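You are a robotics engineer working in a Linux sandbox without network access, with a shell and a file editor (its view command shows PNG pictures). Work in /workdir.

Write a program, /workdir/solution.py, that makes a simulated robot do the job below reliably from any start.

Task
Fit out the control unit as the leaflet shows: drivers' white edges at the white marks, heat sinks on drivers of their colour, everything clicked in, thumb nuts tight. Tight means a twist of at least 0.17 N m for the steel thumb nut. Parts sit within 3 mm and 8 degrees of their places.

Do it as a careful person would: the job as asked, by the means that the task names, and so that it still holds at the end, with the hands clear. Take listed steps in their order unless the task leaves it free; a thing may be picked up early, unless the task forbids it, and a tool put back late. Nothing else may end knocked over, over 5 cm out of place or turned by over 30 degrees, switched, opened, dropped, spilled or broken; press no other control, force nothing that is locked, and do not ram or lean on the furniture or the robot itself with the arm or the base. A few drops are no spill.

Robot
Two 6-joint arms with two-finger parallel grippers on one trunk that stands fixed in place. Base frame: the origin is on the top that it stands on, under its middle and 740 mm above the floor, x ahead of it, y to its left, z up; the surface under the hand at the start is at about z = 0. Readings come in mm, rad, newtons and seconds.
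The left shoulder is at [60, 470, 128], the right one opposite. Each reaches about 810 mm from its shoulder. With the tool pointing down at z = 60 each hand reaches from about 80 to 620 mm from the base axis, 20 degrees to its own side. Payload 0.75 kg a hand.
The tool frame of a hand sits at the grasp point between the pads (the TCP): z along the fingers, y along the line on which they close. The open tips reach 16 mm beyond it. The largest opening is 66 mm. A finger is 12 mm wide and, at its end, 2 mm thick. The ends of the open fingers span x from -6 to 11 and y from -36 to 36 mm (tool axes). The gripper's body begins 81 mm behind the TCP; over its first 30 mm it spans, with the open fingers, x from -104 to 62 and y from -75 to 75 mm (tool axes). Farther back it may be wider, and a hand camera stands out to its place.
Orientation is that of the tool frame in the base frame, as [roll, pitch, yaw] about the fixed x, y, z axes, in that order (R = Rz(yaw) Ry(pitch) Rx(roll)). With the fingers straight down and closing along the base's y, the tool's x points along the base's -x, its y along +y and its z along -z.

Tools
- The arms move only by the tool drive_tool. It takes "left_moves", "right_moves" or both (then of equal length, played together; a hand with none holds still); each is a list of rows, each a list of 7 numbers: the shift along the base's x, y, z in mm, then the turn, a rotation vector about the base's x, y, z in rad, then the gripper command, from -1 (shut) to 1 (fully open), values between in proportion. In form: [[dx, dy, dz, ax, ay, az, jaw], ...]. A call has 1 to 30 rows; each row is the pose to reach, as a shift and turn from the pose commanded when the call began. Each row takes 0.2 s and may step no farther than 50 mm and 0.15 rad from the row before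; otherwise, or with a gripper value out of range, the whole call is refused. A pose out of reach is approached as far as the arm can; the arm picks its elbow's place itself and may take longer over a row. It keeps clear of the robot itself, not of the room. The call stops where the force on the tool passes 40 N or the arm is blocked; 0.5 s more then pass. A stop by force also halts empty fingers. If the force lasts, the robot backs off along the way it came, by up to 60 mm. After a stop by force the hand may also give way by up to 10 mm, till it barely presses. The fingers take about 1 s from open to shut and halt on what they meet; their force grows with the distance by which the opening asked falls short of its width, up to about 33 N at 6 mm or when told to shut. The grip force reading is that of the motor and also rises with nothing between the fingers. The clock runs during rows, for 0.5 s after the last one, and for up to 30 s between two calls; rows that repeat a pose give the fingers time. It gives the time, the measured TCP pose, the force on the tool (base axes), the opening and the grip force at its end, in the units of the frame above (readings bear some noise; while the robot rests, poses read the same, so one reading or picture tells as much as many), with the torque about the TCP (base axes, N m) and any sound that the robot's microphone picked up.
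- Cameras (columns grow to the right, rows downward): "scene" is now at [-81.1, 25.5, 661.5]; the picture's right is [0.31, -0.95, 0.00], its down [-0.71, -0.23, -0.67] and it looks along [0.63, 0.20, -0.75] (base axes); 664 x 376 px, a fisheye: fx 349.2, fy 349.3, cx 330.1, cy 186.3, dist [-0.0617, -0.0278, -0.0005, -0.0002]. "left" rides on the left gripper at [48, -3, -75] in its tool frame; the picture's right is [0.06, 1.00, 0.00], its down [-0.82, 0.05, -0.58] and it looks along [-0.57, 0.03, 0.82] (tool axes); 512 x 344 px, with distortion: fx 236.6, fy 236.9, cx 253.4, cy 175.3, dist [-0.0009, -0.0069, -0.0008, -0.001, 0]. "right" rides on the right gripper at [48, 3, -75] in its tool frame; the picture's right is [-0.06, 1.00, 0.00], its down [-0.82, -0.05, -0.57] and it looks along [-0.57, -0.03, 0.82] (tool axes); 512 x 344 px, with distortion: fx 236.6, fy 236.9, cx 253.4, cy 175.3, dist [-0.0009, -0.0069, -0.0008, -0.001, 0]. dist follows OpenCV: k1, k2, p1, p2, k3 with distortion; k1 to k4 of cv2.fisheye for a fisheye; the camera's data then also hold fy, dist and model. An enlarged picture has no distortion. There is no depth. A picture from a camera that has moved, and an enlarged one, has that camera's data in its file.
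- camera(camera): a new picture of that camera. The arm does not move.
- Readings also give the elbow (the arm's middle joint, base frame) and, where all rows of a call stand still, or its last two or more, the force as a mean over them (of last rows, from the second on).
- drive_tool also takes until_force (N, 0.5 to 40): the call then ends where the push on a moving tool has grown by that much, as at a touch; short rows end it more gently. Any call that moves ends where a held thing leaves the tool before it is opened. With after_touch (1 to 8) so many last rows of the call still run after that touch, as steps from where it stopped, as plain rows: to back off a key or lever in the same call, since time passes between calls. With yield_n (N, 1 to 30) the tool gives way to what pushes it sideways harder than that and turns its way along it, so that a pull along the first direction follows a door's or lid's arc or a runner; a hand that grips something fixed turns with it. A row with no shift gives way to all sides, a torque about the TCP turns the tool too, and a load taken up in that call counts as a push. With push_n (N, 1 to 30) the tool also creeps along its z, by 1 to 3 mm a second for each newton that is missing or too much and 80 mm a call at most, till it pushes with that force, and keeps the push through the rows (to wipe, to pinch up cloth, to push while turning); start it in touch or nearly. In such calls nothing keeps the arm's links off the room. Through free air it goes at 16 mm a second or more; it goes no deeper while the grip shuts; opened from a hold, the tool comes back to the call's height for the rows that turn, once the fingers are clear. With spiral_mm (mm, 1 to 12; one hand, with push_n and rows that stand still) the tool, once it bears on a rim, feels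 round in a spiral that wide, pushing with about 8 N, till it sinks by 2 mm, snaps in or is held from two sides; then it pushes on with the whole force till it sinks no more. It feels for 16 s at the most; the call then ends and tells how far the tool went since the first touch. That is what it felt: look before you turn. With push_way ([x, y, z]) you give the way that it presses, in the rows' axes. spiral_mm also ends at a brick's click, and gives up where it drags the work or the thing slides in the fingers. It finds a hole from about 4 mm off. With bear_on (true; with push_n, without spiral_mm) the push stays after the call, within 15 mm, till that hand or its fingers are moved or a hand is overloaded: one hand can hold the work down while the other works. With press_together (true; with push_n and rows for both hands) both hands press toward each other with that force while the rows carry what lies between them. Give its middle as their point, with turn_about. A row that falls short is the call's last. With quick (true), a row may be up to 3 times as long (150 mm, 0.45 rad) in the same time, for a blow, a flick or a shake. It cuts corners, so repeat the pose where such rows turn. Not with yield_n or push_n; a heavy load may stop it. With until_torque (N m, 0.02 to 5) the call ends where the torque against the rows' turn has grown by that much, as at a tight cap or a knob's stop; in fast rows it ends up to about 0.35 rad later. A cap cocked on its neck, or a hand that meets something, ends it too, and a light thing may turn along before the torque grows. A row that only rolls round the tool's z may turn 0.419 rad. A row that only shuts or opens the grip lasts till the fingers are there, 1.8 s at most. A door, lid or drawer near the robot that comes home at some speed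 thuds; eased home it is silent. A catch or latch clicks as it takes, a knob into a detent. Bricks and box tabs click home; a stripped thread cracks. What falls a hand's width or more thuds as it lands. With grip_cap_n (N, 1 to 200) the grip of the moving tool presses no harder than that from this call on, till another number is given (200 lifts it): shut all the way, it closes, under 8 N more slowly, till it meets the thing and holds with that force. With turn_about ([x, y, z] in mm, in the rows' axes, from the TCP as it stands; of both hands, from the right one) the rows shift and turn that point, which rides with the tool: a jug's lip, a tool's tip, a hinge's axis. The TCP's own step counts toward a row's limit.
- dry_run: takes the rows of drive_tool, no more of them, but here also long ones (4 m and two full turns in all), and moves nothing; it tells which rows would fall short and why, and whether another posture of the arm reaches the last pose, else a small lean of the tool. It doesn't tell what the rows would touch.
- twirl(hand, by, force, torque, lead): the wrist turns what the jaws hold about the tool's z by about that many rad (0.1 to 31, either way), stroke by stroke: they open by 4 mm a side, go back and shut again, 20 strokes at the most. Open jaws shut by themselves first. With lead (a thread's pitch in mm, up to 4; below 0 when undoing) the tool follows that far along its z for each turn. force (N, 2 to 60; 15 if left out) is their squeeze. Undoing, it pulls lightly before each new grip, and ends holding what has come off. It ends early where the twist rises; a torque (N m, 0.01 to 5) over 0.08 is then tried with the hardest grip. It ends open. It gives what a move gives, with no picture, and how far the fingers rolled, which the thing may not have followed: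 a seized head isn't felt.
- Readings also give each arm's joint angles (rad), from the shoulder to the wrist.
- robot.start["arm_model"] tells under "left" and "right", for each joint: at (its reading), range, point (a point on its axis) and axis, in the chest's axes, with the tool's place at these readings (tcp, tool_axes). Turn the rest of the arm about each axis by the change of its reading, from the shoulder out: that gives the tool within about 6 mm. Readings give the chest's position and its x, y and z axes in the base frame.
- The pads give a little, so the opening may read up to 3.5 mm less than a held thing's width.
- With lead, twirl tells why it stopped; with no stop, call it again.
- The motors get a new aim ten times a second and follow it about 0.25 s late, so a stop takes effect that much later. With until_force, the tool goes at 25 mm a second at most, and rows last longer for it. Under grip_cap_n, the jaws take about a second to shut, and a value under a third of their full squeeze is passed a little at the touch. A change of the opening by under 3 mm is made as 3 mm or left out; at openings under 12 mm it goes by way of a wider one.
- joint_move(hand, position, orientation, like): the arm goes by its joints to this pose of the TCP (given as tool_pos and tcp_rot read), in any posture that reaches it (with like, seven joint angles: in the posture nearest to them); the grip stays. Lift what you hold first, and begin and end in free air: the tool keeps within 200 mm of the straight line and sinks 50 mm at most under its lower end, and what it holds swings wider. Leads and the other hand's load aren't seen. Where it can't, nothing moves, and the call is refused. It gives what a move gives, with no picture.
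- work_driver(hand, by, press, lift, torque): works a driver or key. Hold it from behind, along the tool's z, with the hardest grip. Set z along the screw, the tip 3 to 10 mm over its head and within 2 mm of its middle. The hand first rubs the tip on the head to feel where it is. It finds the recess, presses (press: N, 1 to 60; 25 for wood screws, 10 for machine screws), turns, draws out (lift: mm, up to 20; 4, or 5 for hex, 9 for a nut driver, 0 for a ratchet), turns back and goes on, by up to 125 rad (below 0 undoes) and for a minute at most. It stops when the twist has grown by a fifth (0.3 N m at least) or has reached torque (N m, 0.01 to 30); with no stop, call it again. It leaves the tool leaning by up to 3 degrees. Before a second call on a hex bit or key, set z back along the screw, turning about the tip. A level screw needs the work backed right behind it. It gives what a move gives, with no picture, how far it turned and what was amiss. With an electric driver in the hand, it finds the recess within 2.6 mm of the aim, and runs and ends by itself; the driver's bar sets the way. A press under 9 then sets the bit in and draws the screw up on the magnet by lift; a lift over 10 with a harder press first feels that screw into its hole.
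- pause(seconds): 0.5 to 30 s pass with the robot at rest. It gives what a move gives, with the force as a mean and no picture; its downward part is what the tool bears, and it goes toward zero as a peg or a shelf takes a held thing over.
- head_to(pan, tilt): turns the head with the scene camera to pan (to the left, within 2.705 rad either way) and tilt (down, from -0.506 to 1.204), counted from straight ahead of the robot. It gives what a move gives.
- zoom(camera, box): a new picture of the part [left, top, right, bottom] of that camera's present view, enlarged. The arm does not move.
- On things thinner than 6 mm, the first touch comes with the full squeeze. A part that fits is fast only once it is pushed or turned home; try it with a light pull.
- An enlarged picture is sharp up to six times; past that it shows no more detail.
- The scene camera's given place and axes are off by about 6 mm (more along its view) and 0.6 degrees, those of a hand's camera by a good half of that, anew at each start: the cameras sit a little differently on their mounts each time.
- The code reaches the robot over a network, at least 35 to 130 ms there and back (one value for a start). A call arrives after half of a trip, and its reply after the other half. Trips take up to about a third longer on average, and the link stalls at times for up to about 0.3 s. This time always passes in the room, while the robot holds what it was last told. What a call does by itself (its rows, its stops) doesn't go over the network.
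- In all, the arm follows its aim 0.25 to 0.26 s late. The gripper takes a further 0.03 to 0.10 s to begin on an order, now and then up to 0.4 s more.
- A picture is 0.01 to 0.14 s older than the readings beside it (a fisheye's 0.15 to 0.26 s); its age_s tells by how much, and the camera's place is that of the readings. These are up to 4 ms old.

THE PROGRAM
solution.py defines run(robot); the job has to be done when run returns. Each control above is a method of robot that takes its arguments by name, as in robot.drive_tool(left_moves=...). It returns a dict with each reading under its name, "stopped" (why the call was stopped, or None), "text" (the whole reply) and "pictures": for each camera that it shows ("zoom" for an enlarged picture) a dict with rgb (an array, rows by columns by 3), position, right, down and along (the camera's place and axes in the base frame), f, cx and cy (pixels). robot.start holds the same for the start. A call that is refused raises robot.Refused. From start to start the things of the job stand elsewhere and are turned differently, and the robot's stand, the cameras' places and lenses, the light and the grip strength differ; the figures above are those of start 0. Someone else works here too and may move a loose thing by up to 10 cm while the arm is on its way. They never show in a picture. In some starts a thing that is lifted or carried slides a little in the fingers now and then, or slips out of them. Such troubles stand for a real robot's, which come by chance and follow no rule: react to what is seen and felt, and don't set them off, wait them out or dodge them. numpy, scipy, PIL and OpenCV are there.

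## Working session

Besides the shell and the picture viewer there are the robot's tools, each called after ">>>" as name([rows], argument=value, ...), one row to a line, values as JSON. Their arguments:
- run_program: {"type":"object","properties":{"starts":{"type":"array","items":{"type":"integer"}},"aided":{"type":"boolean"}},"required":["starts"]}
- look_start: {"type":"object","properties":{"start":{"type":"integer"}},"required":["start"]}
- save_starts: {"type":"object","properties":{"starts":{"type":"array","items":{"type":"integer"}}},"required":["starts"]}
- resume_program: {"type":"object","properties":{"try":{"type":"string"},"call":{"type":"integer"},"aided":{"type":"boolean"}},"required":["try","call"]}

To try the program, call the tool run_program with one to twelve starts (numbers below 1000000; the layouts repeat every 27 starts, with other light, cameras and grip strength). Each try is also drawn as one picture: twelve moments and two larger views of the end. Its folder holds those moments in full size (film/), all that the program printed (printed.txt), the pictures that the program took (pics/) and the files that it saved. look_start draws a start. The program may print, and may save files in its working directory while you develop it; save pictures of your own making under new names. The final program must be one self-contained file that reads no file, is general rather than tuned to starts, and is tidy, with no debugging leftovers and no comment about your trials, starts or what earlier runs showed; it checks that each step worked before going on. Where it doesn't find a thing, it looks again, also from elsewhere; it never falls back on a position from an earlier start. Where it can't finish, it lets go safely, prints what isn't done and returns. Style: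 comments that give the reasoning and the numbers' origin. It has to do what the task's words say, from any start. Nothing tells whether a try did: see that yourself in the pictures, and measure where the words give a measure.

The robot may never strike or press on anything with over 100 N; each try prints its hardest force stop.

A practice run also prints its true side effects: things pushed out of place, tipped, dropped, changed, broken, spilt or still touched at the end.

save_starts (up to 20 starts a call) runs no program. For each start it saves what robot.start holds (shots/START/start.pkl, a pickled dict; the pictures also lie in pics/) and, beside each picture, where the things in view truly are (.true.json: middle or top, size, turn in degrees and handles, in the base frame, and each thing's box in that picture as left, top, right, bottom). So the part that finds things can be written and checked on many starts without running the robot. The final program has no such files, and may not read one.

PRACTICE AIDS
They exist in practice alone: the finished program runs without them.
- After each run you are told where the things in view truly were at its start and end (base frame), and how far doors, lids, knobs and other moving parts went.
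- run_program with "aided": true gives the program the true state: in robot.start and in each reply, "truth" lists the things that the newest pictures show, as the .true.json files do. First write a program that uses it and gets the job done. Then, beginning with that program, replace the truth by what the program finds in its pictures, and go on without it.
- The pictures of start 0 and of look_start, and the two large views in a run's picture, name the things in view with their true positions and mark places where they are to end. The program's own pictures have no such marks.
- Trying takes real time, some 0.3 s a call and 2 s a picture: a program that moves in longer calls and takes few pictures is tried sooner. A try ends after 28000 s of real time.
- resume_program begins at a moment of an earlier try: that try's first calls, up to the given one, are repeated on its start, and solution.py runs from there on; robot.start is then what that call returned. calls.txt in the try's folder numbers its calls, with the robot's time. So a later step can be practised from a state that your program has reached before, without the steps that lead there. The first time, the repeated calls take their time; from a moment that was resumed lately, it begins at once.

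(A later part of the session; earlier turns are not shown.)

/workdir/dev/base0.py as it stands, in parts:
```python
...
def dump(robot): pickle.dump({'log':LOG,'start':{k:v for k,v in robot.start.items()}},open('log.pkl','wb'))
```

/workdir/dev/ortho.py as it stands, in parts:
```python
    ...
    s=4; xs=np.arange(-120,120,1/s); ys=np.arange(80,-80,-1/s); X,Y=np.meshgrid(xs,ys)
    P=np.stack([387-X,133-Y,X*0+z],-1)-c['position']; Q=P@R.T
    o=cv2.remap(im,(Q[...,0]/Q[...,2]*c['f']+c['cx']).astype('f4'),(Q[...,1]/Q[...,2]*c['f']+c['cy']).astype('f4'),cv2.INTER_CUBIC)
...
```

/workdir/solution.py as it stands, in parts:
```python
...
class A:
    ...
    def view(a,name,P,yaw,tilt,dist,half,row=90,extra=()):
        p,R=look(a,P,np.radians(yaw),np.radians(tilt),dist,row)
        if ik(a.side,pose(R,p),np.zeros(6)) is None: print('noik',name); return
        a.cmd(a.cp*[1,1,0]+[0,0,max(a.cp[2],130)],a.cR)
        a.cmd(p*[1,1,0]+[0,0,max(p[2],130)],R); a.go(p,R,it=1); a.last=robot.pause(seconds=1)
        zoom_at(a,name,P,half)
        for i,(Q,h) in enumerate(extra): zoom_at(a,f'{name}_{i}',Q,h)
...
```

View /workdir/m.png

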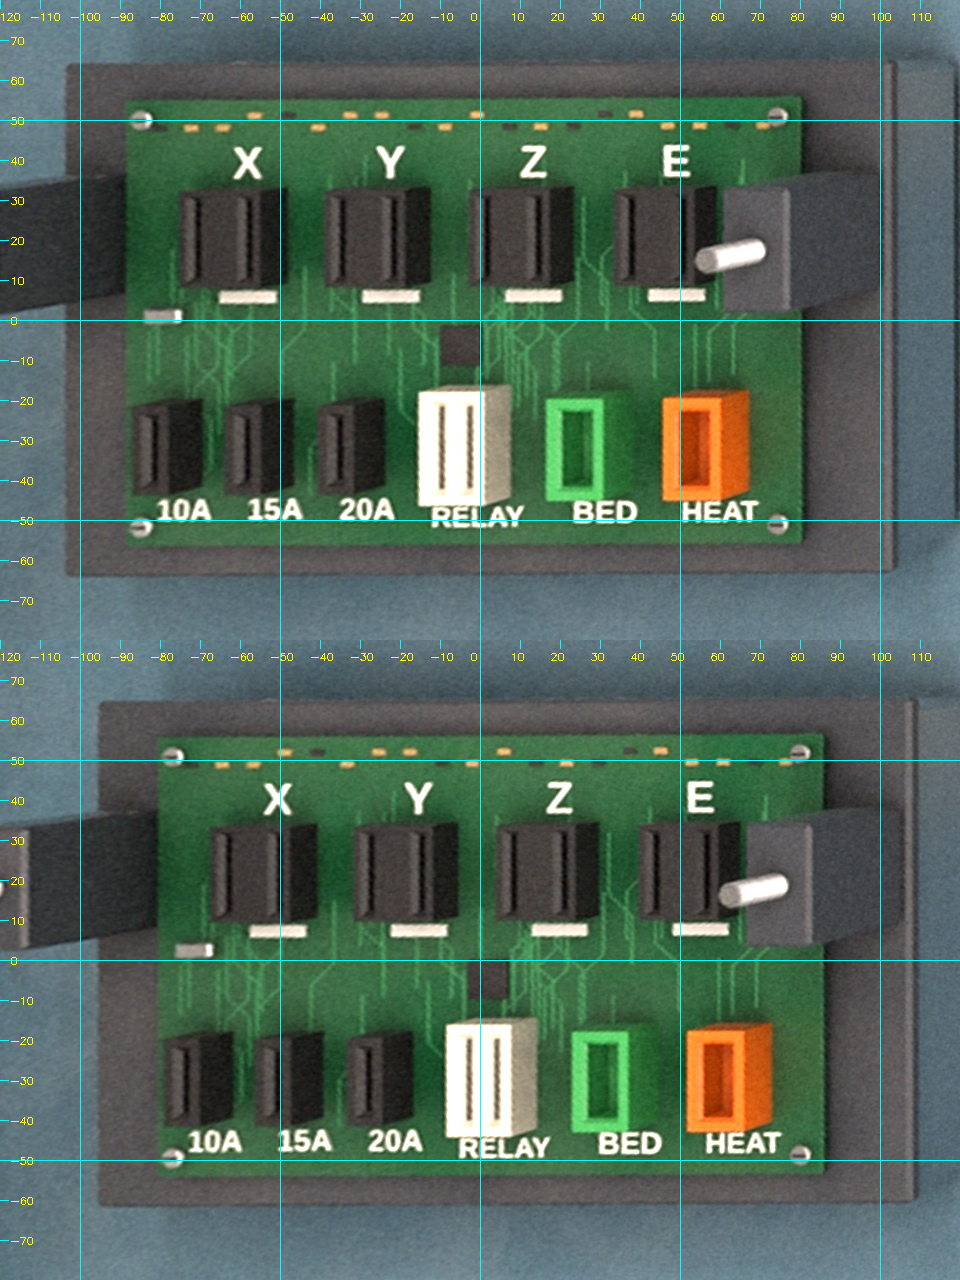

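```bash
mkdir -p /workdir/src && cd /workdir && cat > src/10_maths.py <<'E'
import itertools

import cv2
import numpy as np
from scipy.optimize import least_squares
from scipy.spatial import ConvexHull
from scipy.spatial.transform import Rotation

# ------------------------------------------------------------------ poses (4 x 4 matrices; mm, rad)

DEG = np.pi / 180
EYE = np.eye(4)


def pose(R=np.eye(3), p=(0, 0, 0)):
    T = np.eye(4)
    T[:3, :3], T[:3, 3] = R, p
    return T


def shift(x=0.0, y=0.0, z=0.0):
    return pose(p=(x, y, z))


def rx(a):
    c, s = np.cos(a), np.sin(a)
    return np.array([[1, 0, 0], [0, c, -s], [0, s, c]])


def ry(a):
    c, s = np.cos(a), np.sin(a)
    return np.array([[c, 0, s], [0, 1, 0], [-s, 0, c]])


def rz(a):
    c, s = np.cos(a), np.sin(a)
    return np.array([[c, -s, 0], [s, c, 0], [0, 0, 1]])


def inv(T):
    return pose(T[:3, :3].T, -T[:3, :3].T @ T[:3, 3])


def carry(T, points):
    return np.asarray(points, float) @ T[:3, :3].T + T[:3, 3]


def rotvec(R):
    return Rotation.from_matrix(R[:3, :3]).as_rotvec()


def rotation(w):
    return cv2.Rodrigues(np.asarray(w, float))[0]


def step(x):
    """The pose that shifts by x[:3] and turns by the rotation vector x[3:]."""
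    return pose(rotation(x[3:]), x[:3])


def gap(A, B):
    """Shift and rotation vector from pose A to pose B, in A's axes: A @ step(gap(A, B)) is B."""
    D = inv(A) @ B
    return np.r_[D[:3, 3], rotvec(D)]


def norm(v):
    return float(np.linalg.norm(v))


def unit(v):
    return v / (np.linalg.norm(v, axis=-1, keepdims=True) + 1e-12)


def wrap(a):
    return (a + np.pi) % (2 * np.pi) - np.pi


def yaw_of(T):
    return np.arctan2(T[1, 0], T[0, 0])


def flat(x, y, yaw, z=0.0):
    return pose(rz(yaw), (x, y, z))

E
cat > src/20_solids.py <<'E'

# ------------------------------------------------------------------ shapes made of convex solids

# Colours of faces that look up, as the cameras show them under neutral light (RGB).
PAINTS = {
    'mat': (88, 112, 124), 'black': (48, 46, 45), 'finger': (30, 30, 30), 'case': (72, 70, 73),
    'pcb': (45, 92, 52), 'white': (225, 220, 208), 'steel': (135, 135, 135), 'brass': (160, 128, 50),
    'red': (190, 42, 36), 'green': (58, 160, 72), 'blue': (35, 80, 180), 'purple': (120, 60, 170),
    'yellow': (222, 182, 32), 'orange': (225, 105, 42), 'hole': (16, 16, 16),
}
PAINT_NO = {name: i for i, name in enumerate(PAINTS)}
PAINT_RGB = np.array(list(PAINTS.values()), float)


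class Solid:
    """The convex hull of some points. A decal is drawn but takes no room."""

    def __init__(self, points, paint, decal=False):
        self.points = np.array(points, float)
        self.paint, self.decal = PAINT_NO[paint], decal
        planes = []
        for e in ConvexHull(self.points).equations:
            if not any(np.abs(e - known).max() < 1e-4 for known in planes):
                planes.append(e)
        self.planes = np.array(planes)
        self.middle = (self.points.min(0) + self.points.max(0)) / 2
        self.radius = np.linalg.norm(self.points - self.middle, axis=1).max()
        on = np.abs(self.points @ self.planes[:, :3].T + self.planes[:, 3]) < 1e-4
        shared = np.triu(on.astype(int) @ on.T.astype(int), 1)
        self.edges = [(a, b, *np.flatnonzero(on[a] & on[b])[:2]) for a, b in np.argwhere(shared >= 2)]


def box(x, y, z, paint, bevel=0.0, decal=False):
    """x, y, z: (low, high), or one number for a width centred on 0."""
    spans = np.array([s if np.ndim(s) else (-s / 2, s / 2) for s in (x, y, z)], float)
    middle, half = spans.mean(1), np.abs(spans[:, 1] - spans[:, 0]) / 2
    halves = [half - bevel * (1 - axis) for axis in np.eye(3)] if bevel else [half]
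    return Solid([middle + h * s for h in halves for s in itertools.product((-1, 1), repeat=3)], paint, decal)


def about(middle, width):
    return middle - width / 2, middle + width / 2


def disc(x, y, width, z, paint, sides=24, decal=False):
    angles = np.arange(sides) * 2 * np.pi / sides
    return Solid([(x + width / 2 * np.cos(a), y + width / 2 * np.sin(a), h) for h in z for a in angles], paint, decal)


class Shape:
    """Solids that move as one, with points sampled along their edges every so many mm."""

    def __init__(self, solids, spacing=0.7):
        self.solids = solids
        corners = np.vstack([s.points for s in solids])
        self.low, self.high = corners.min(0), corners.max(0)
        self.middle, self.radius = (self.low + self.high) / 2, norm(self.high - self.low) / 2
        self.corners = corners[ConvexHull(corners).vertices]
        rows = []
        for k, solid in enumerate(solids):
            for a, b, f, g in solid.edges:
                A, B = solid.points[a], solid.points[b]
                if norm(B - A) > 0.8:
                    n = max(1, round(norm(B - A) / spacing))
                    rows += [np.r_[A + (B - A) * (i + 0.5) / n, unit(B - A), solid.planes[f, :3], solid.planes[g, :3],
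                                   k, a, b] for i in range(n)]
        rows = np.array(rows)
        rows = rows[self.distance(rows[:, :3]) > -0.03]
        self.edge_at, self.edge_way, self.face_a, self.face_b = (rows[:, i:i + 3] for i in (0, 3, 6, 9))
        self.edge_id = rows[:, 12:].astype(int)
        self.edge_sharp = (self.face_a * self.face_b).sum(1) < np.cos(35 * DEG)

    def distance(self, points):
        """Lower bound of each point's distance from the shape, below 0 inside."""
        best = np.full(len(points), np.inf)
        for s in self.solids:
            if not s.decal:
                best = np.minimum(best, (points @ s.planes[:, :3].T + s.planes[:, 3]).max(1))
        return best


def cast(bodies, origin, rays):
    """First hit of each unit ray on the (shape, pose) pairs: depth, paint, normal and number of the body."""
    n = len(rays)
    depth, paint, body = np.full(n, np.inf), np.zeros(n, int), np.full(n, -1)
    normal = np.tile([0.0, 0.0, 1.0], (n, 1))

    def passing(middle, radius, d):
        along = d @ middle
        return (middle @ middle - along * along < radius * radius) & (along > -radius)

    for k, (shape, T) in enumerate(bodies):
        R = T[:3, :3]
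        o = (origin - T[:3, 3]) @ R
        chosen = np.flatnonzero(passing(carry(T, shape.middle) - origin, shape.radius, rays))
        local = rays[chosen] @ R
        for s in shape.solids if len(chosen) else ():
            near = np.flatnonzero(passing(s.middle - o, s.radius, local))
            if not len(near):
                continue
            slope = local[near] @ s.planes[:, :3].T
            t = -(s.planes[:, :3] @ o + s.planes[:, 3]) / np.where(slope == 0, 1e-12, slope)
            entering = np.where(slope < 0, t, -np.inf)
            face = entering.argmax(1)
            enter = entering[np.arange(len(near)), face]
            index = chosen[near]
            hit = (enter < np.where(slope < 0, np.inf, t).min(1)) & (enter > 0) & (enter < depth[index])
            index = index[hit]
            depth[index], paint[index], body[index] = enter[hit], s.paint, k
            normal[index] = s.planes[face[hit], :3] @ R.T
    return depth, paint, normal, body


def shaded(paint, normal):
    """The light comes from above: upright faces show about half as bright as those that look up."""
    return PAINT_RGB[paint] * (0.5 + 0.5 * np.clip(normal[:, 2:], -0.3, 1))

E
cat > src/40_vision.py <<'E'

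# ------------------------------------------------------------------ fitting shapes to pictures

# On log colours: shadows change all three channels alike, so brightness counts less than hue.
HUE_FIRST = 1.5 * np.eye(3) - np.full((3, 3), 1.0 / 3)


class View:
    """A picture without distortion and the pose T of its camera (x right, y down, z along the view)."""

    def __init__(self, picture, T):
        self.rgb = cv2.GaussianBlur(picture['rgb'].astype(np.float32), (0, 0), 0.8)
        self.height, self.width = self.rgb.shape[:2]
        self.f, self.centre, self.T = picture['f'], np.array([picture['cx'], picture['cy']]), T

    @property
    def origin(self):
        return self.T[:3, 3]

    def project(self, points):
        X = (points - self.origin) @ self.T[:3, :3]
        return self.centre + self.f * X[..., :2] / np.maximum(X[..., 2:], 1e-3)

    def rays(self, pixels):
        return unit(np.c_[(pixels - self.centre) / self.f, np.ones(len(pixels))]) @ self.T[:3, :3].T

    def inside(self, pixels, border=0.0):
        return ((pixels >= border) & (pixels <= [self.width - 1 - border, self.height - 1 - border])).all(-1)

    def scale(self, point):
        """Pixels per mm at that point."""
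        return self.f / max(1.0, (point - self.origin) @ self.T[:3, 2])

    def sample(self, pixels, image=None):
        pixels = np.asarray(pixels, np.float32)
        return cv2.remap(self.rgb if image is None else image, pixels[..., 0], pixels[..., 1], cv2.INTER_LINEAR,
                         borderMode=cv2.BORDER_REPLICATE)


class Outline:
    """The edge points of a shape at pose T that a view should show, and the colour step expected at each."""

    def __init__(self, view, shape, T, others=(), most=700, blind=()):
        R = T[:3, :3]
        P = carry(T, shape.edge_at)
        sight = (P - view.origin) @ R
        front_a, front_b = (sight * shape.face_a).sum(1) < 0, (sight * shape.face_b).sum(1) < 0
        drawn = (front_a != front_b) | (front_a & shape.edge_sharp)
        index = np.flatnonzero(drawn & view.inside(view.project(P), 4) & ((P - view.origin) @ view.T[:3, 2] > 10))
        index = index[np.linspace(0, len(index) - 1, min(len(index), 2 * most)).astype(int)]
        P, n = P[index], len(index)
        at = view.project(P)
        along = unit(view.project(P + 0.1 * shape.edge_way[index] @ R.T) - at)
        across = np.c_[-along[:, 1], along[:, 0]]
        # One ray at the edge tells whether it is hidden; one to each side tells what it separates.
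        rays = view.rays(np.vstack([at, at + 1.5 * across, at - 1.5 * across]))
        depth, paint, normal, body = cast([(shape, T), *others], view.origin, rays)
        colour = np.log(shaded(paint, normal) + 10)
        a, b = slice(n, 2 * n), slice(2 * n, None)
        self.crease = (paint[a] == paint[b]) & (body[a] == body[b])
        keep = (depth[:n] > np.linalg.norm(P - view.origin, axis=1) - 0.15) & ((body[a] == 0) | (body[b] == 0))
        keep &= ~self.crease | ((normal[a] * normal[b]).sum(1) < 0.85)
        # Where the outline of what hides the shape is itself unsure, stay a few pixels away from it.
        if blind and n:
            for side in (-6, 6):
                for way in (across, along):
                    keep &= cast(blind, view.origin, view.rays(at + side * way))[0] > np.linalg.norm(P - view.origin, axis=1) + 3
        self.index, self.points, self.across = index[keep], shape.edge_at[index[keep]], across[keep]
        self.crease, self.change = self.crease[keep], ((colour[a] - colour[b]) @ HUE_FIRST)[keep]
        self.rim = ((body[a] == 0) != (body[b] == 0))[keep]

    def match(self, view, T, reach):
        """Looks up to reach pixels across each edge for its colour step: pixel, offset and strength (0 to 1)."""
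        at = view.project(carry(T, self.points))
        stride = max(1.0, reach / 12)
        count = int(np.ceil(reach / stride)) + 2
        offsets = np.arange(-count, count + 1) * stride
        line = view.sample(at[:, None] + offsets[:, None] * self.across[:, None])
        rise = ((line[:, 2:] - line[:, :-2]) / (line.mean(1, keepdims=True) + 10)) @ HUE_FIRST
        size = np.linalg.norm(rise, axis=2)
        answer = (rise * unit(self.change)[:, None]).sum(2)
        answer *= np.clip(answer / (size + 1e-6) * 1.4, 0, 1)
        # Which of two faces of one colour is the brighter depends on the lamps: either sign counts there.
        unsigned = self.crease | (np.linalg.norm(self.change, axis=1) < 0.15)
        answer[unsigned] = size[unsigned]
        enough = np.where(unsigned, 0.12, np.clip(0.3 * np.linalg.norm(self.change, axis=1), 0.08, 0.3))[:, None]
        before, mid, after = answer[:, :-2], answer[:, 1:-1], answer[:, 2:]
        offsets = offsets[2:-2]
        merit = np.tanh(mid / enough) * ((mid >= before) & (mid > after)) * np.exp(-0.7 * (offsets / reach) ** 2)
        rows, k = np.arange(len(at)), merit.argmax(1)
        before, mid, after = before[rows, k], mid[rows, k], after[rows, k]
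        fine = np.clip(0.5 * (before - after) / np.minimum(before - 2 * mid + after, -1e-6), -1, 1)
        strength = np.tanh(np.maximum(mid - 0.02, 0) / enough[:, 0]) * (merit[rows, k] > 0)
        return at, offsets[k] + fine * stride, strength


def pixel_slopes(view, T, points, across):
    """How far each edge moves across itself in the picture for a small step of the pose T."""
    X = (carry(T, points) - view.origin) @ view.T[:3, :3]
    slope = np.c_[across, -(across * X[:, :2]).sum(1) / X[:, 2]] * (view.f / X[:, 2:])
    slope = slope @ view.T[:3, :3].T @ T[:3, :3]
    return np.c_[slope, np.cross(points, slope)]


class Fit:
    """A pose T, the share of the expected edges found there, their number, and T's information matrix."""

    def __init__(self, T, score=0.0, count=0, info=np.zeros((6, 6))):
        self.T, self.score, self.count, self.info = T, score, count, info


def stiffness(sigmas, axes=np.eye(3)):
    """Information matrix of spreads (3 in mm, 3 in degrees) that are given along the rows of axes."""
    A = np.kron(np.eye(2), axes)
    return A.T @ np.diag(1 / (np.array(sigmas, float) * [1, 1, 1, DEG, DEG, DEG]) ** 2) @ A


def fit(view, shape, T, prior, reach=2.0, others=(), blind=(), expected=None, most=700):
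    """Pulls the shape's edges onto the picture's, from up to reach mm away.

    prior is an information matrix in the shape's axes that ties the pose to expected (T if left out).
    """
    expected = T if expected is None else expected
    reach = float(np.clip(reach * view.scale(carry(T, shape.middle)), 3, 60))
    reaches = [reach]
    while reaches[-1] > 2.5:
        reaches.append(max(2.5, reaches[-1] * 0.6))
    for reach in reaches + [2.0]:
        outline = Outline(view, shape, T, others, most, blind)
        if len(outline.points) < 12:
            return Fit(T)
        at, offset, strength = outline.match(view, T, reach)
        # Creases of bevels lie close together and mislead from afar; neighbouring points err alike,
        # so all together count as some 60 independent ones.
        trust = np.where(outline.crease, 0.15 if reach > 5 else 0.5, 1.0)
        spread = max(0.4, reach / 5)
        for _ in range(4):
            miss = offset + ((at - view.project(carry(T, outline.points))) * outline.across).sum(1)
            weight = trust * strength / (1 + (miss / (1.5 * spread)) ** 2) ** 2 * min(1, 60 / len(miss)) / spread ** 2
            J = pixel_slopes(view, T, outline.points, outline.across)
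            info = J.T @ (J * weight[:, None])
            T = T @ step(np.linalg.solve(info + prior, J.T @ (weight * miss) + prior @ gap(T, expected)))
    score = (trust * np.minimum(1, 1.5 * strength) * np.exp(-(miss / 1.2) ** 2)).sum() / trust.sum()
    return Fit(T, score, len(miss), info)

E
cat > dev/common.py <<'E'
import pickle,glob,sys,time,json
for _f in ['10_maths','20_solids','40_vision']: exec(open(f'/workdir/src/{_f}.py').read())
np.set_printoptions(precision=3,suppress=True,linewidth=170)
def camT(d): 
    R=np.array([d['right'],d['down'],d['along']]).T
    U,_,V=np.linalg.svd(R); return pose(U@V,d['position'])
def draw(view,bodies,up=2,gain=1.3,others=()):
    im=cv2.resize(np.clip(view.rgb*gain,0,255).astype('u1')[:,:,::-1],None,fx=up,fy=up,interpolation=cv2.INTER_CUBIC)
    im=np.ascontiguousarray(im)
    for i,(sh,T) in enumerate(bodies):
        o=Outline(view,sh,T,[b for j,b in enumerate(bodies) if j!=i]+list(others),most=3000)
        if not len(o.points): continue
        at,off,st=o.match(view,T,2.5)
        for p,f,s,c in zip(at,off,st,o.crease):
            col=(0,255,0) if abs(f)<1 and s>0.3 else ((255,0,255) if not c else (255,200,0))
            cv2.circle(im,tuple(np.round((p+.5)*up-.5).astype(int).tolist()),1 if up>=2 else 0,col,-1)
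    return im
def grid(ims,n,name='/workdir/m.png'):
    H=max(i.shape[0] for i in ims); W=max(i.shape[1] for i in ims)
    ims=[cv2.copyMakeBorder(i,0,H-i.shape[0],0,W-i.shape[1],0) for i in ims]
    while len(ims)%n: ims.append(np.zeros_like(ims[0]))
    cv2.imwrite(name,np.vstack([np.hstack(ims[i:i+n]) for i in range(0,len(ims),n)]))
def label(im,t):
    cv2.putText(im,t,(3,13),0,0.45,(0,0,0),3); cv2.putText(im,t,(3,13),0,0.45,(0,255,255),1); return im
def refine_dims(build,P,free,views,Ts,others=None,rounds=4,reach=(6,4,3,2.5),sig=2.0,verbose=True):
    """joint least squares over named dimensions and the views' poses"""
    P=dict(P); P0=dict(P); Ts=list(Ts)
    for rd in range(rounds):
        sh=build(P); rows=[]; nf=len(free); n=nf+6*len(views)
        dsh=[]
        for k in free:
            Q=dict(P); Q[k]+=0.01; dsh.append([ (a.points-b.points)/0.01 for a,b in zip(build(Q,True),sh.solids)])
        A=[];b=[];w=[]
        for i,(v,T) in enumerate(zip(views,Ts)):
            oth=others[i] if others else ()
            o=Outline(v,sh,T,oth,3000,blind=oth)
            if len(o.points)<10: continue
            at,off,st=o.match(v,T,reach[min(rd,len(reach)-1)])
            J=pixel_slopes(v,T,o.points,o.across); M=np.zeros((len(at),n)); M[:,nf+6*i:nf+6*i+6]=J
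            ids=sh.edge_id[o.index]
            Pa=np.array([sh.solids[k].points[a] for k,a,_ in ids]); Pb=np.array([sh.solids[k].points[c] for k,_,c in ids])
            t=(np.linalg.norm(o.points-Pa,axis=1)/np.linalg.norm(Pb-Pa,axis=1))[:,None]
            for j,D in enumerate(dsh):
                d=np.array([D[k][a] for k,a,_ in ids])*(1-t)+t*np.array([D[k][c] for k,_,c in ids])
                M[:,j]=(J[:,:3]*d).sum(1)
            A.append(M); b.append(off); w.append(st*np.where(o.crease,.5,1))
        A=np.vstack(A); b=np.concatenate(b); w=np.concatenate(w); x=np.zeros(n)
        reg=np.r_[np.full(nf,1/sig**2),np.tile([.01,.01,.01,10,10,10],len(views))]
        r0=np.r_[[P0[k]-P[k] for k in free],np.zeros(6*len(views))]
        for it in range(8):
            s=max(0.5,reach[min(rd,len(reach)-1)]/(2+it))
            ww=w/(1+((b-A@x)/s)**2)**2
            H=A.T@(A*ww[:,None])+np.diag(reg); x=np.linalg.solve(H,A.T@(ww*b)+reg*r0)
        for j,k in enumerate(free): P[k]+=x[j]
        Ts=[T@step(x[nf+6*i:nf+6*i+6]) for i,T in enumerate(Ts)]
    sd=np.sqrt(np.diag(np.linalg.inv(H)))[:nf]
    if verbose: print('rms',np.sqrt((ww*(b-A@x)**2).sum()/ww.sum()).round(3),' '.join(f'{k}={P[k]:.2f}({s:.2f})' for k,s in zip(free,sd)))
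    return P,Ts
E
cat > dev/geo_unit.py <<'E'
exec(open('dev/common.py').read())
P=dict(case=31,pcb=36.6,pw=170,pd=112,pb=1.6,dy=22,dw=18,dd=24,dh=45,my=6.5,mw=14,md=3,fy=-30,fw=8.5,fd=23,fh=45,f0=-70,f1=-47,f2=-24,rx=4,rw=15,rd=29,rh=45,t0=35,t1=64,tw=14,td=25,th=45,px=94,py=22,pw2=16,pd2=32,ph=78,sw=6,sh=94,dx=36,cx=0,cy=-5,cw=9,ch=38,cb=1,pbv=1,sx=80,sy=51,sd=5,sz=38)
def build(p,raw=False):
    g=type('o',(),p)
    S=[box(210,130,(0,g.case),'case',g.cb),box(g.pw,g.pd,(g.pcb-g.pb,g.pcb),'pcb')]
    for k in (-1.5,-.5,.5,1.5):
        S+=[box(about(k*g.dx,g.dw),about(g.dy,g.dd),(g.pcb,g.dh),'black'),box(about(k*g.dx,g.mw),about(g.my,g.md),(g.pcb,g.pcb+.2),'white')]
    for x in (g.f0,g.f1,g.f2): S.append(box(about(x,g.fw),about(g.fy,g.fd),(g.pcb,g.fh),'black'))
    S.append(box(about(g.rx,g.rw),about(g.fy,g.rd),(g.pcb,g.rh),'white'))
    for x,c in ((g.t0,'green'),(g.t1,'orange')): S.append(box(about(x,g.tw),about(g.fy,g.td),(g.pcb,g.th),c))
    for s in (-1,1):
        S+=[box(about(s*g.px,g.pw2),about(g.py,g.pd2),(g.case-2,g.ph),'case',g.pbv),disc(s*g.px,g.py,g.sw,(g.ph,g.sh),'white',16)]
        for t in (-1,1): S.append(disc(s*g.sx,t*g.sy,g.sd,(g.pcb,g.sz),'steel',12))
    S.append(box(about(g.cx,g.cw),about(g.cy,g.cw),(g.pcb,g.ch),'black'))
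    return S if raw else Shape(S,1.5)
if __name__=='__main__':
    log={d['name']:d for d in pickle.load(open('runs/005_start0/log.pkl','rb'))['log']}
    t=time.time(); sh=build(P); print(time.time()-t,len(sh.edge_at))
    U=flat(387,133,np.pi); ims=[]; res={}
    for n in ['u0','u1','u2','u3']:
        d=log[n]; v=View(d,camT(d)); best=None; t=time.time()
        for dx in (-20,-10,0,10,20):
            for dy in (-20,-10,0,10,20):
                f=fit(v,sh,shift(dx,dy,0)@U,stiffness([20,20,20,5,5,5]),8,most=300)
                if best is None or f.score>best.score: best=f
        print(n,best.score,gap(U,best.T)*[1,1,1,57.3,57.3,57.3],time.time()-t); res[n]=best.T
        ims.append(label(draw(v,[(sh,best.T)],up=2),n))
    grid(ims,2); pickle.dump(res,open('dev/u_init.pkl','wb'))
E
python3 dev/geo_unit.py
```

```text
0.1552135944366455 5512
u0 0.5446821248780089 [ -0.768 -14.618   9.277  -2.103  -0.78   -4.699] 0.9428725242614746
u1 0.46377078901229063 [ -1.293 -18.19    4.167  -3.034  -0.403  -5.211] 0.8541955947875977
u2 0.49416369521858344 [  1.264 -13.846  -1.661  -3.057   1.026  -5.012] 0.85015869140625
u3 0.5436381844908292 [ -4.386 -11.38    6.738  -4.065   0.231  -4.874] 0.7528069019317627
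```

View /workdir/m.png

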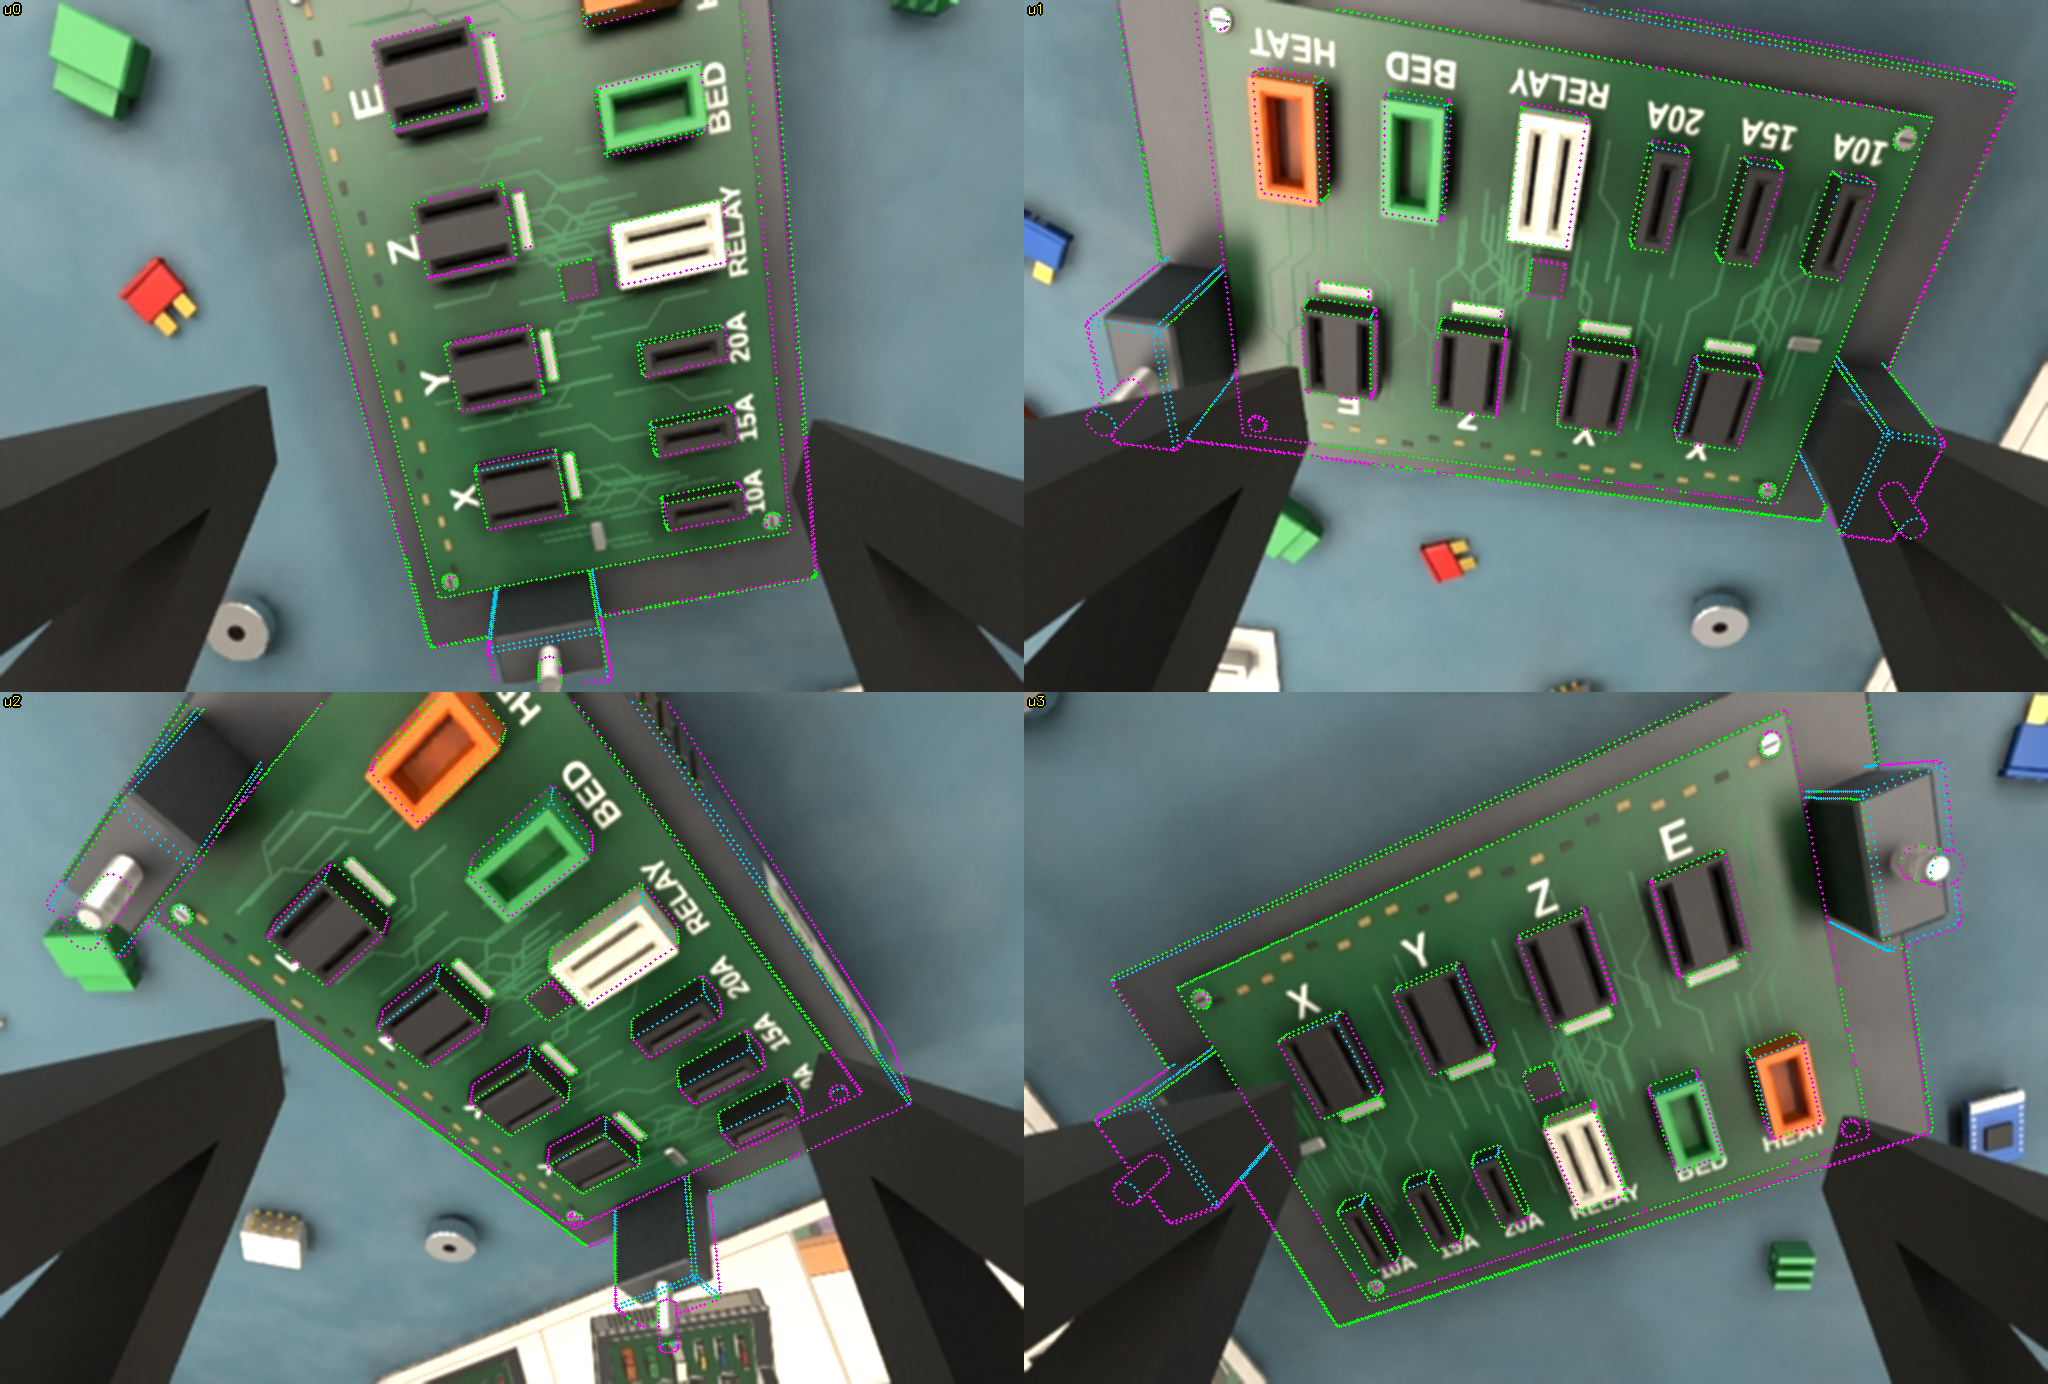

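```bash
cd /workdir; cat > dev/geo_unit2.py <<'E'
src=open('dev/geo_unit.py').read().split("if __name__")[0]; exec(src)
log={d['name']:d for d in pickle.load(open('runs/005_start0/log.pkl','rb'))['log']}
res=pickle.load(open('dev/u_init.pkl','rb'))
P.update(ph=73,sh=94,pw2=16,pd2=30)
sh=build(P); views=[];Ts=[]
for n,d in log.items():
    if n[:2] in res:
        v=View(d,camT(d)); f=fit(v,sh,res[n[:2]],stiffness([2,2,2,.5,.5,.5]),1.5)
        if f.score>0.2: views.append(v); Ts.append(f.T)
print(len(views))
free=[k for k in P if k not in ('pb',)]
P,Ts=refine_dims(build,P,free,views,Ts,rounds=6,reach=(12,8,6,4,3,2.5))
sh=build(P)
grid([draw(views[i],[(sh,Ts[i])],up=1) for i in (0,7,14,21,22,26)],3)
pickle.dump((P,Ts),open('dev/u_dims.pkl','wb'))
E
time python3 dev/geo_unit2.py
```

```text
28
rms 0.16 case=31.19(0.60) pcb=36.34(0.59) pw=170.42(0.15) pd=112.46(0.12) dy=22.13(0.03) dw=20.12(0.02) dd=24.15(0.03) dh=44.89(0.59) my=6.58(0.02) mw=14.13(0.03) md=3.09(0.02) fy=-30.05(0.04) fw=9.12(0.03) fd=22.14(0.03) fh=46.38(0.59) f0=-70.25(0.07) f1=-47.17(0.05) f2=-24.09(0.04) rx=4.00(0.02) rw=16.16(0.03) rd=28.17(0.05) rh=45.40(0.59) t0=36.10(0.04) t1=65.14(0.06) tw=14.11(0.03) td=25.16(0.05) th=47.39(0.59) px=95.21(0.09) py=22.09(0.03) pw2=16.07(0.04) pd2=30.09(0.05) ph=70.55(0.59) sw=5.93(0.06) sh=93.28(0.68) dx=36.10(0.03) cx=0.21(0.03) cy=-6.23(0.05) cw=10.66(0.06) ch=37.21(0.59) cb=-0.22(0.07) pbv=1.01(0.02) sx=80.37(0.09) sy=51.36(0.07) sd=5.04(0.06) sz=37.50(0.59)
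real	0m24.510s
user	0m26.742s
sys	0m0.710s
```

View /workdir/m.png

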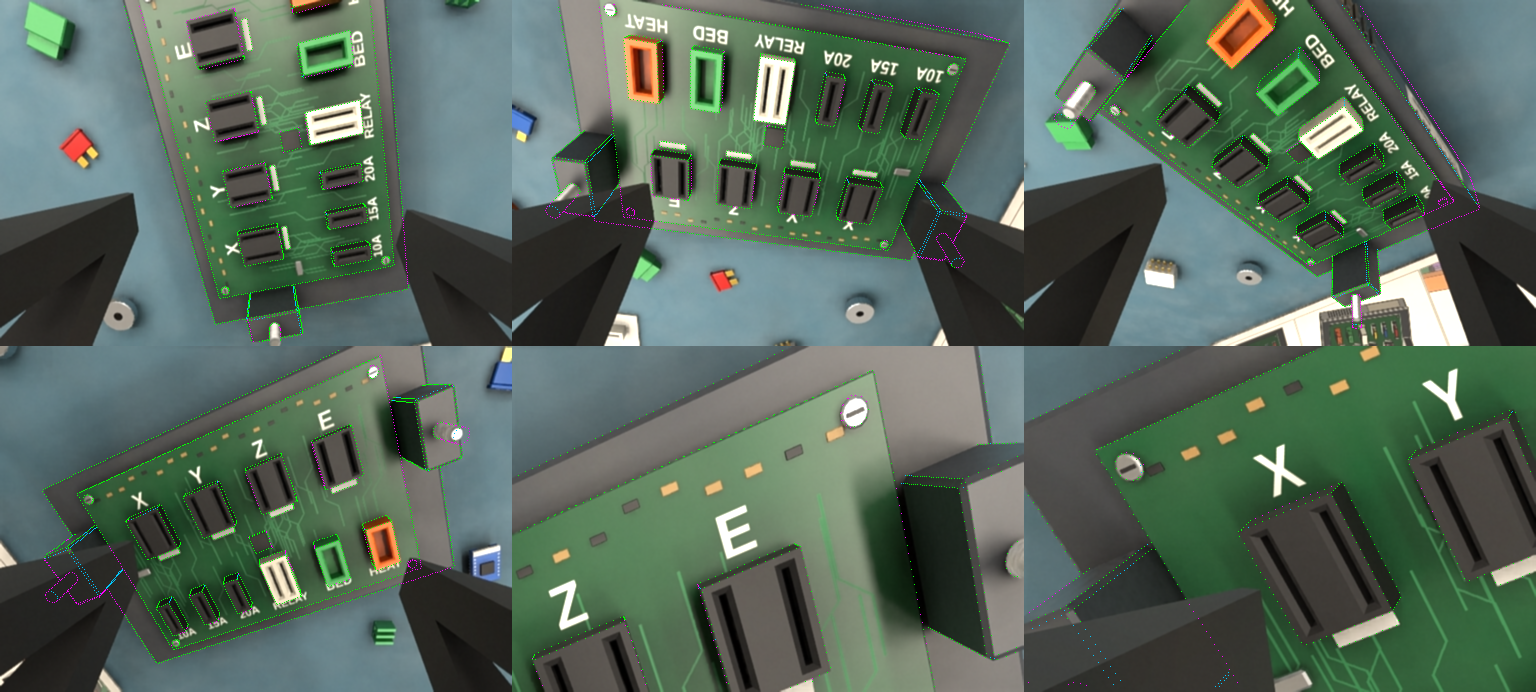

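```bash
cd /workdir; cat > dev/geo_parts.py <<'E'
exec(open('dev/common.py').read())
log={d['name']:d for d in pickle.load(open('runs/005_start0/log.pkl','rb'))['log']}
def mk(fn):
    def build(p,raw=False):
        S=fn(type('o',(),p)); return S if raw else Shape(S,0.4)
    return build
def drv(g):
    S=[box(18,g.l,(g.h,g.p),'green',g.b),box(g.ww,(g.w0,g.w1),(g.wz0,g.wz1),'white'),box(g.c,about(g.cy,g.cl),(g.p-.5,g.cz),'black',.4)]
    for s in(-1,1):
        S.append(box(about(s*g.hx,g.hw),g.hl,(0,g.h),'green',g.b))
        for k in range(8): S.append(box(about(s*g.px,g.pw),about((k-3.5)*g.pp,g.pw),(g.pz,0),'brass'))
    return S
def snk(g): return [box(14,g.d,(0,g.h),'red',g.b)]+[box(g.l,about(k*g.y,g.t),(g.h-1,g.H),'red',g.b) for k in(-1,0,1)]
def fus(g): return [box(g.t,g.w,(0,g.h),'yellow',g.b),box(g.ct,19,(g.c0,g.c1),'yellow',g.cb)]+[box(g.bt,about(s*g.by,g.bw),(g.bz,0),'brass') for s in(-1,1)]
def rel(g): return [box(g.t,28,(0,g.h),'white',g.b)]+[box(about(s*g.px,g.pt),about((k-1.5)*g.pp,g.pw),(g.pz,0),'brass') for s in(-1,1) for k in range(4)]
def ter(g): return [box(g.t,22,(0,g.h),'orange',g.b),box(g.tt,g.tw,(g.tz,1),'orange',g.tb)]
def nut(g): return [disc(0,0,g.D,(g.h,13),'steel',24),disc(0,0,g.d,(0,g.h),'steel'),disc(0,0,g.o,(12.9,13.02),'hole',decal=True)]
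def fan(g): return [box(40,g.w,(0,g.h),'black'),disc(0,0,g.d,(g.h-1,g.h2),'white',24)]
def brg(g):
    S=[box(212,g.w,(0,g.h),'orange',g.b),box(50,g.pw,(0,g.ph),'orange',g.b),disc(0,0,g.D,(g.ph-1,g.ph+.02),'mat',decal=True)]
    for a in(-1,1):
        S.append(disc(a*95,0,g.o,(g.h-1,g.h+.02),'hole',decal=True))
        for b in(-1,1):
            S+=[box((a*g.l0,a*g.l1),(b*g.m0,b*g.m1),(g.ph-1,g.lh),'orange'),box((a*g.n0,a*g.n1),(b*g.k0,b*g.k1),(g.ph-1,g.lh),'orange')]
    return S
lie=lambda yaw,x,y,t,c: shift(x,y,t/2)@pose(rz(yaw*DEG)@ry(np.pi/2))@shift(0,0,-c)
D={'drv':(drv,dict(l=24,h=4,p=5.6,b=.3,ww=18.2,w0=-12.4,w1=-8.8,wz0=4,wz1=5.8,c=9,cl=9,cy=1.5,cz=7.2,hx=6.5,hw=4.6,hl=23,px=6.5,pw=.9,pp=2.54,pz=-6),lambda y:flat(332,444,y*DEG,6)),
 'snk':(snk,dict(d=14,h=3.5,b=.25,l=14,y=5.7,t=2.6,H=13),lambda y:flat(286,350,y*DEG)),
 'fus':(fus,dict(t=4.4,w=18,h=10.5,b=.5,ct=5.2,c0=10.4,c1=12.3,cb=.4,bt=.8,by=4.6,bw=5,bz=-6.5),lambda y:lie(y,193,-185,5,3)),
 'rel':(rel,dict(t=14,h=24,b=.8,px=3,pt=.6,pp=5.5,pw=2.5,pz=-6),lambda y:lie(y,432,-81,14,9)),
 'ter':(ter,dict(t=12,h=15,b=.8,tt=8,tw=19,tz=-8,tb=.6),lambda y:lie(y,204,37,12,3.5)),
 'nut':(nut,dict(D=23.5,h=4,d=15,o=6.3),lambda y:flat(395,-222,0)),
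 'fan':(fan,dict(w=40,h=15,d=16,h2=15.1),lambda y:flat(254,-354,y*DEG)),
 'brg':(brg,dict(w=26,h=8,b=.4,pw=50,ph=8,D=30,o=7,l0=12,l1=23,m0=20.5,m1=23.5,n0=20.5,n1=23.5,k0=12,k1=20,lh=13),lambda y:flat(524,370,y*DEG))}
Y=dict(drv=[-4],snk=[-97,-7],fus=[131,41,221,311],rel=[127,37,217,307],ter=[-145,-55,35,125],nut=[0],fan=[-35],brg=[135])
ims=[]
for nm in sys.argv[1:]:
    fn,P,T0=D[nm]; build=mk(fn); sh=build(P); views=[];Ts=[]
    for k in range(3):
        d=log[f'{nm}{k}']; v=View(d,camT(d)); best=None
        for y in Y[nm]:
            T=T0(y)
            # the arm's error: try the picture's places, with the depth from the readings
            dep=(carry(T,sh.middle)-v.origin)@v.T[:3,2]
            c=[]
            for px in range(60,470,32):
                for py in range(30,330,32):
                    r=v.rays(np.array([[px,py]],float))[0]; X=v.origin+r*dep/(r@v.T[:3,2])
                    c.append(shift(*(X-carry(T,sh.middle)))@T)
            o=Outline(v,sh,c[len(c)//2],most=150)
            sc=[o.match(v,t,16)[2].mean() for t in c]
            for i in np.argsort(sc)[-8:]:
                f=fit(v,sh,c[i],stiffness([10,10,10,4,4,4]),4,most=300); f=fit(v,sh,f.T,stiffness([10,10,10,4,4,4]),1.5,most=300)
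                if f.count>60 and (best is None or f.score>best.score): best=f
        views.append(v); Ts.append(best.T)
        if nm=='brg':
            for e in ('_0','_1'):
                d=log[f'{nm}{k}{e}']; v=View(d,camT(d)); views.append(v); Ts.append(fit(v,sh,best.T,stiffness([2,2,2,1,1,1]),2).T)
    print(nm,end=' '); P,Ts=refine_dims(build,P,list(P),views,Ts,rounds=7,reach=(12,9,7,5,4,3,2.5),sig=.7)
    sh=build(P); sel=range(3) if nm!='brg' else (0,1,3)
    ims+=[draw(views[i],[(sh,Ts[i])],up=1,gain=1.1) for i in sel]
grid(ims,3)
E
time python3 dev/geo_parts.py drv snk fus rel ter
```

```text
drv rms 0.182 l=25.11(0.03) h=4.01(0.04) p=5.36(0.02) b=0.00(0.01) ww=16.97(0.04) w0=-12.53(0.02) w1=-8.86(0.02) wz0=3.99(0.05) wz1=5.84(0.03) c=9.04(0.02) cl=9.03(0.02) cy=1.55(0.02) cz=7.56(0.03) hx=6.39(0.02) hw=4.29(0.04) hl=23.67(0.07) px=6.40(0.02) pw=0.66(0.01) pp=2.49(0.01) pz=-6.00(0.70)
snk rms 0.19 d=13.93(0.05) h=3.60(0.03) b=0.00(0.01) l=13.99(0.02) y=5.77(0.01) t=2.44(0.01) H=12.98(0.05)
fus rms 0.237 t=4.10(0.04) w=18.13(0.05) h=10.54(0.05) b=0.64(0.02) ct=5.01(0.04) c0=10.37(0.04) c1=12.44(0.04) cb=0.29(0.02) bt=0.03(0.05) by=4.73(0.02) bw=5.37(0.03) bz=-6.71(0.03)
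rel rms 0.145 t=14.09(0.04) h=24.02(0.03) b=0.82(0.01) px=3.38(0.17) pt=0.05(0.24) pp=5.86(0.01) pw=2.59(0.06) pz=-5.82(0.05)
ter rms 0.166 t=12.01(0.04) h=14.99(0.03) b=0.81(0.01) tt=7.05(0.05) tw=18.15(0.05) tz=-7.78(0.02) tb=0.79(0.02)
real	0m33.956s
user	0m38.109s
sys	0m0.244s
```

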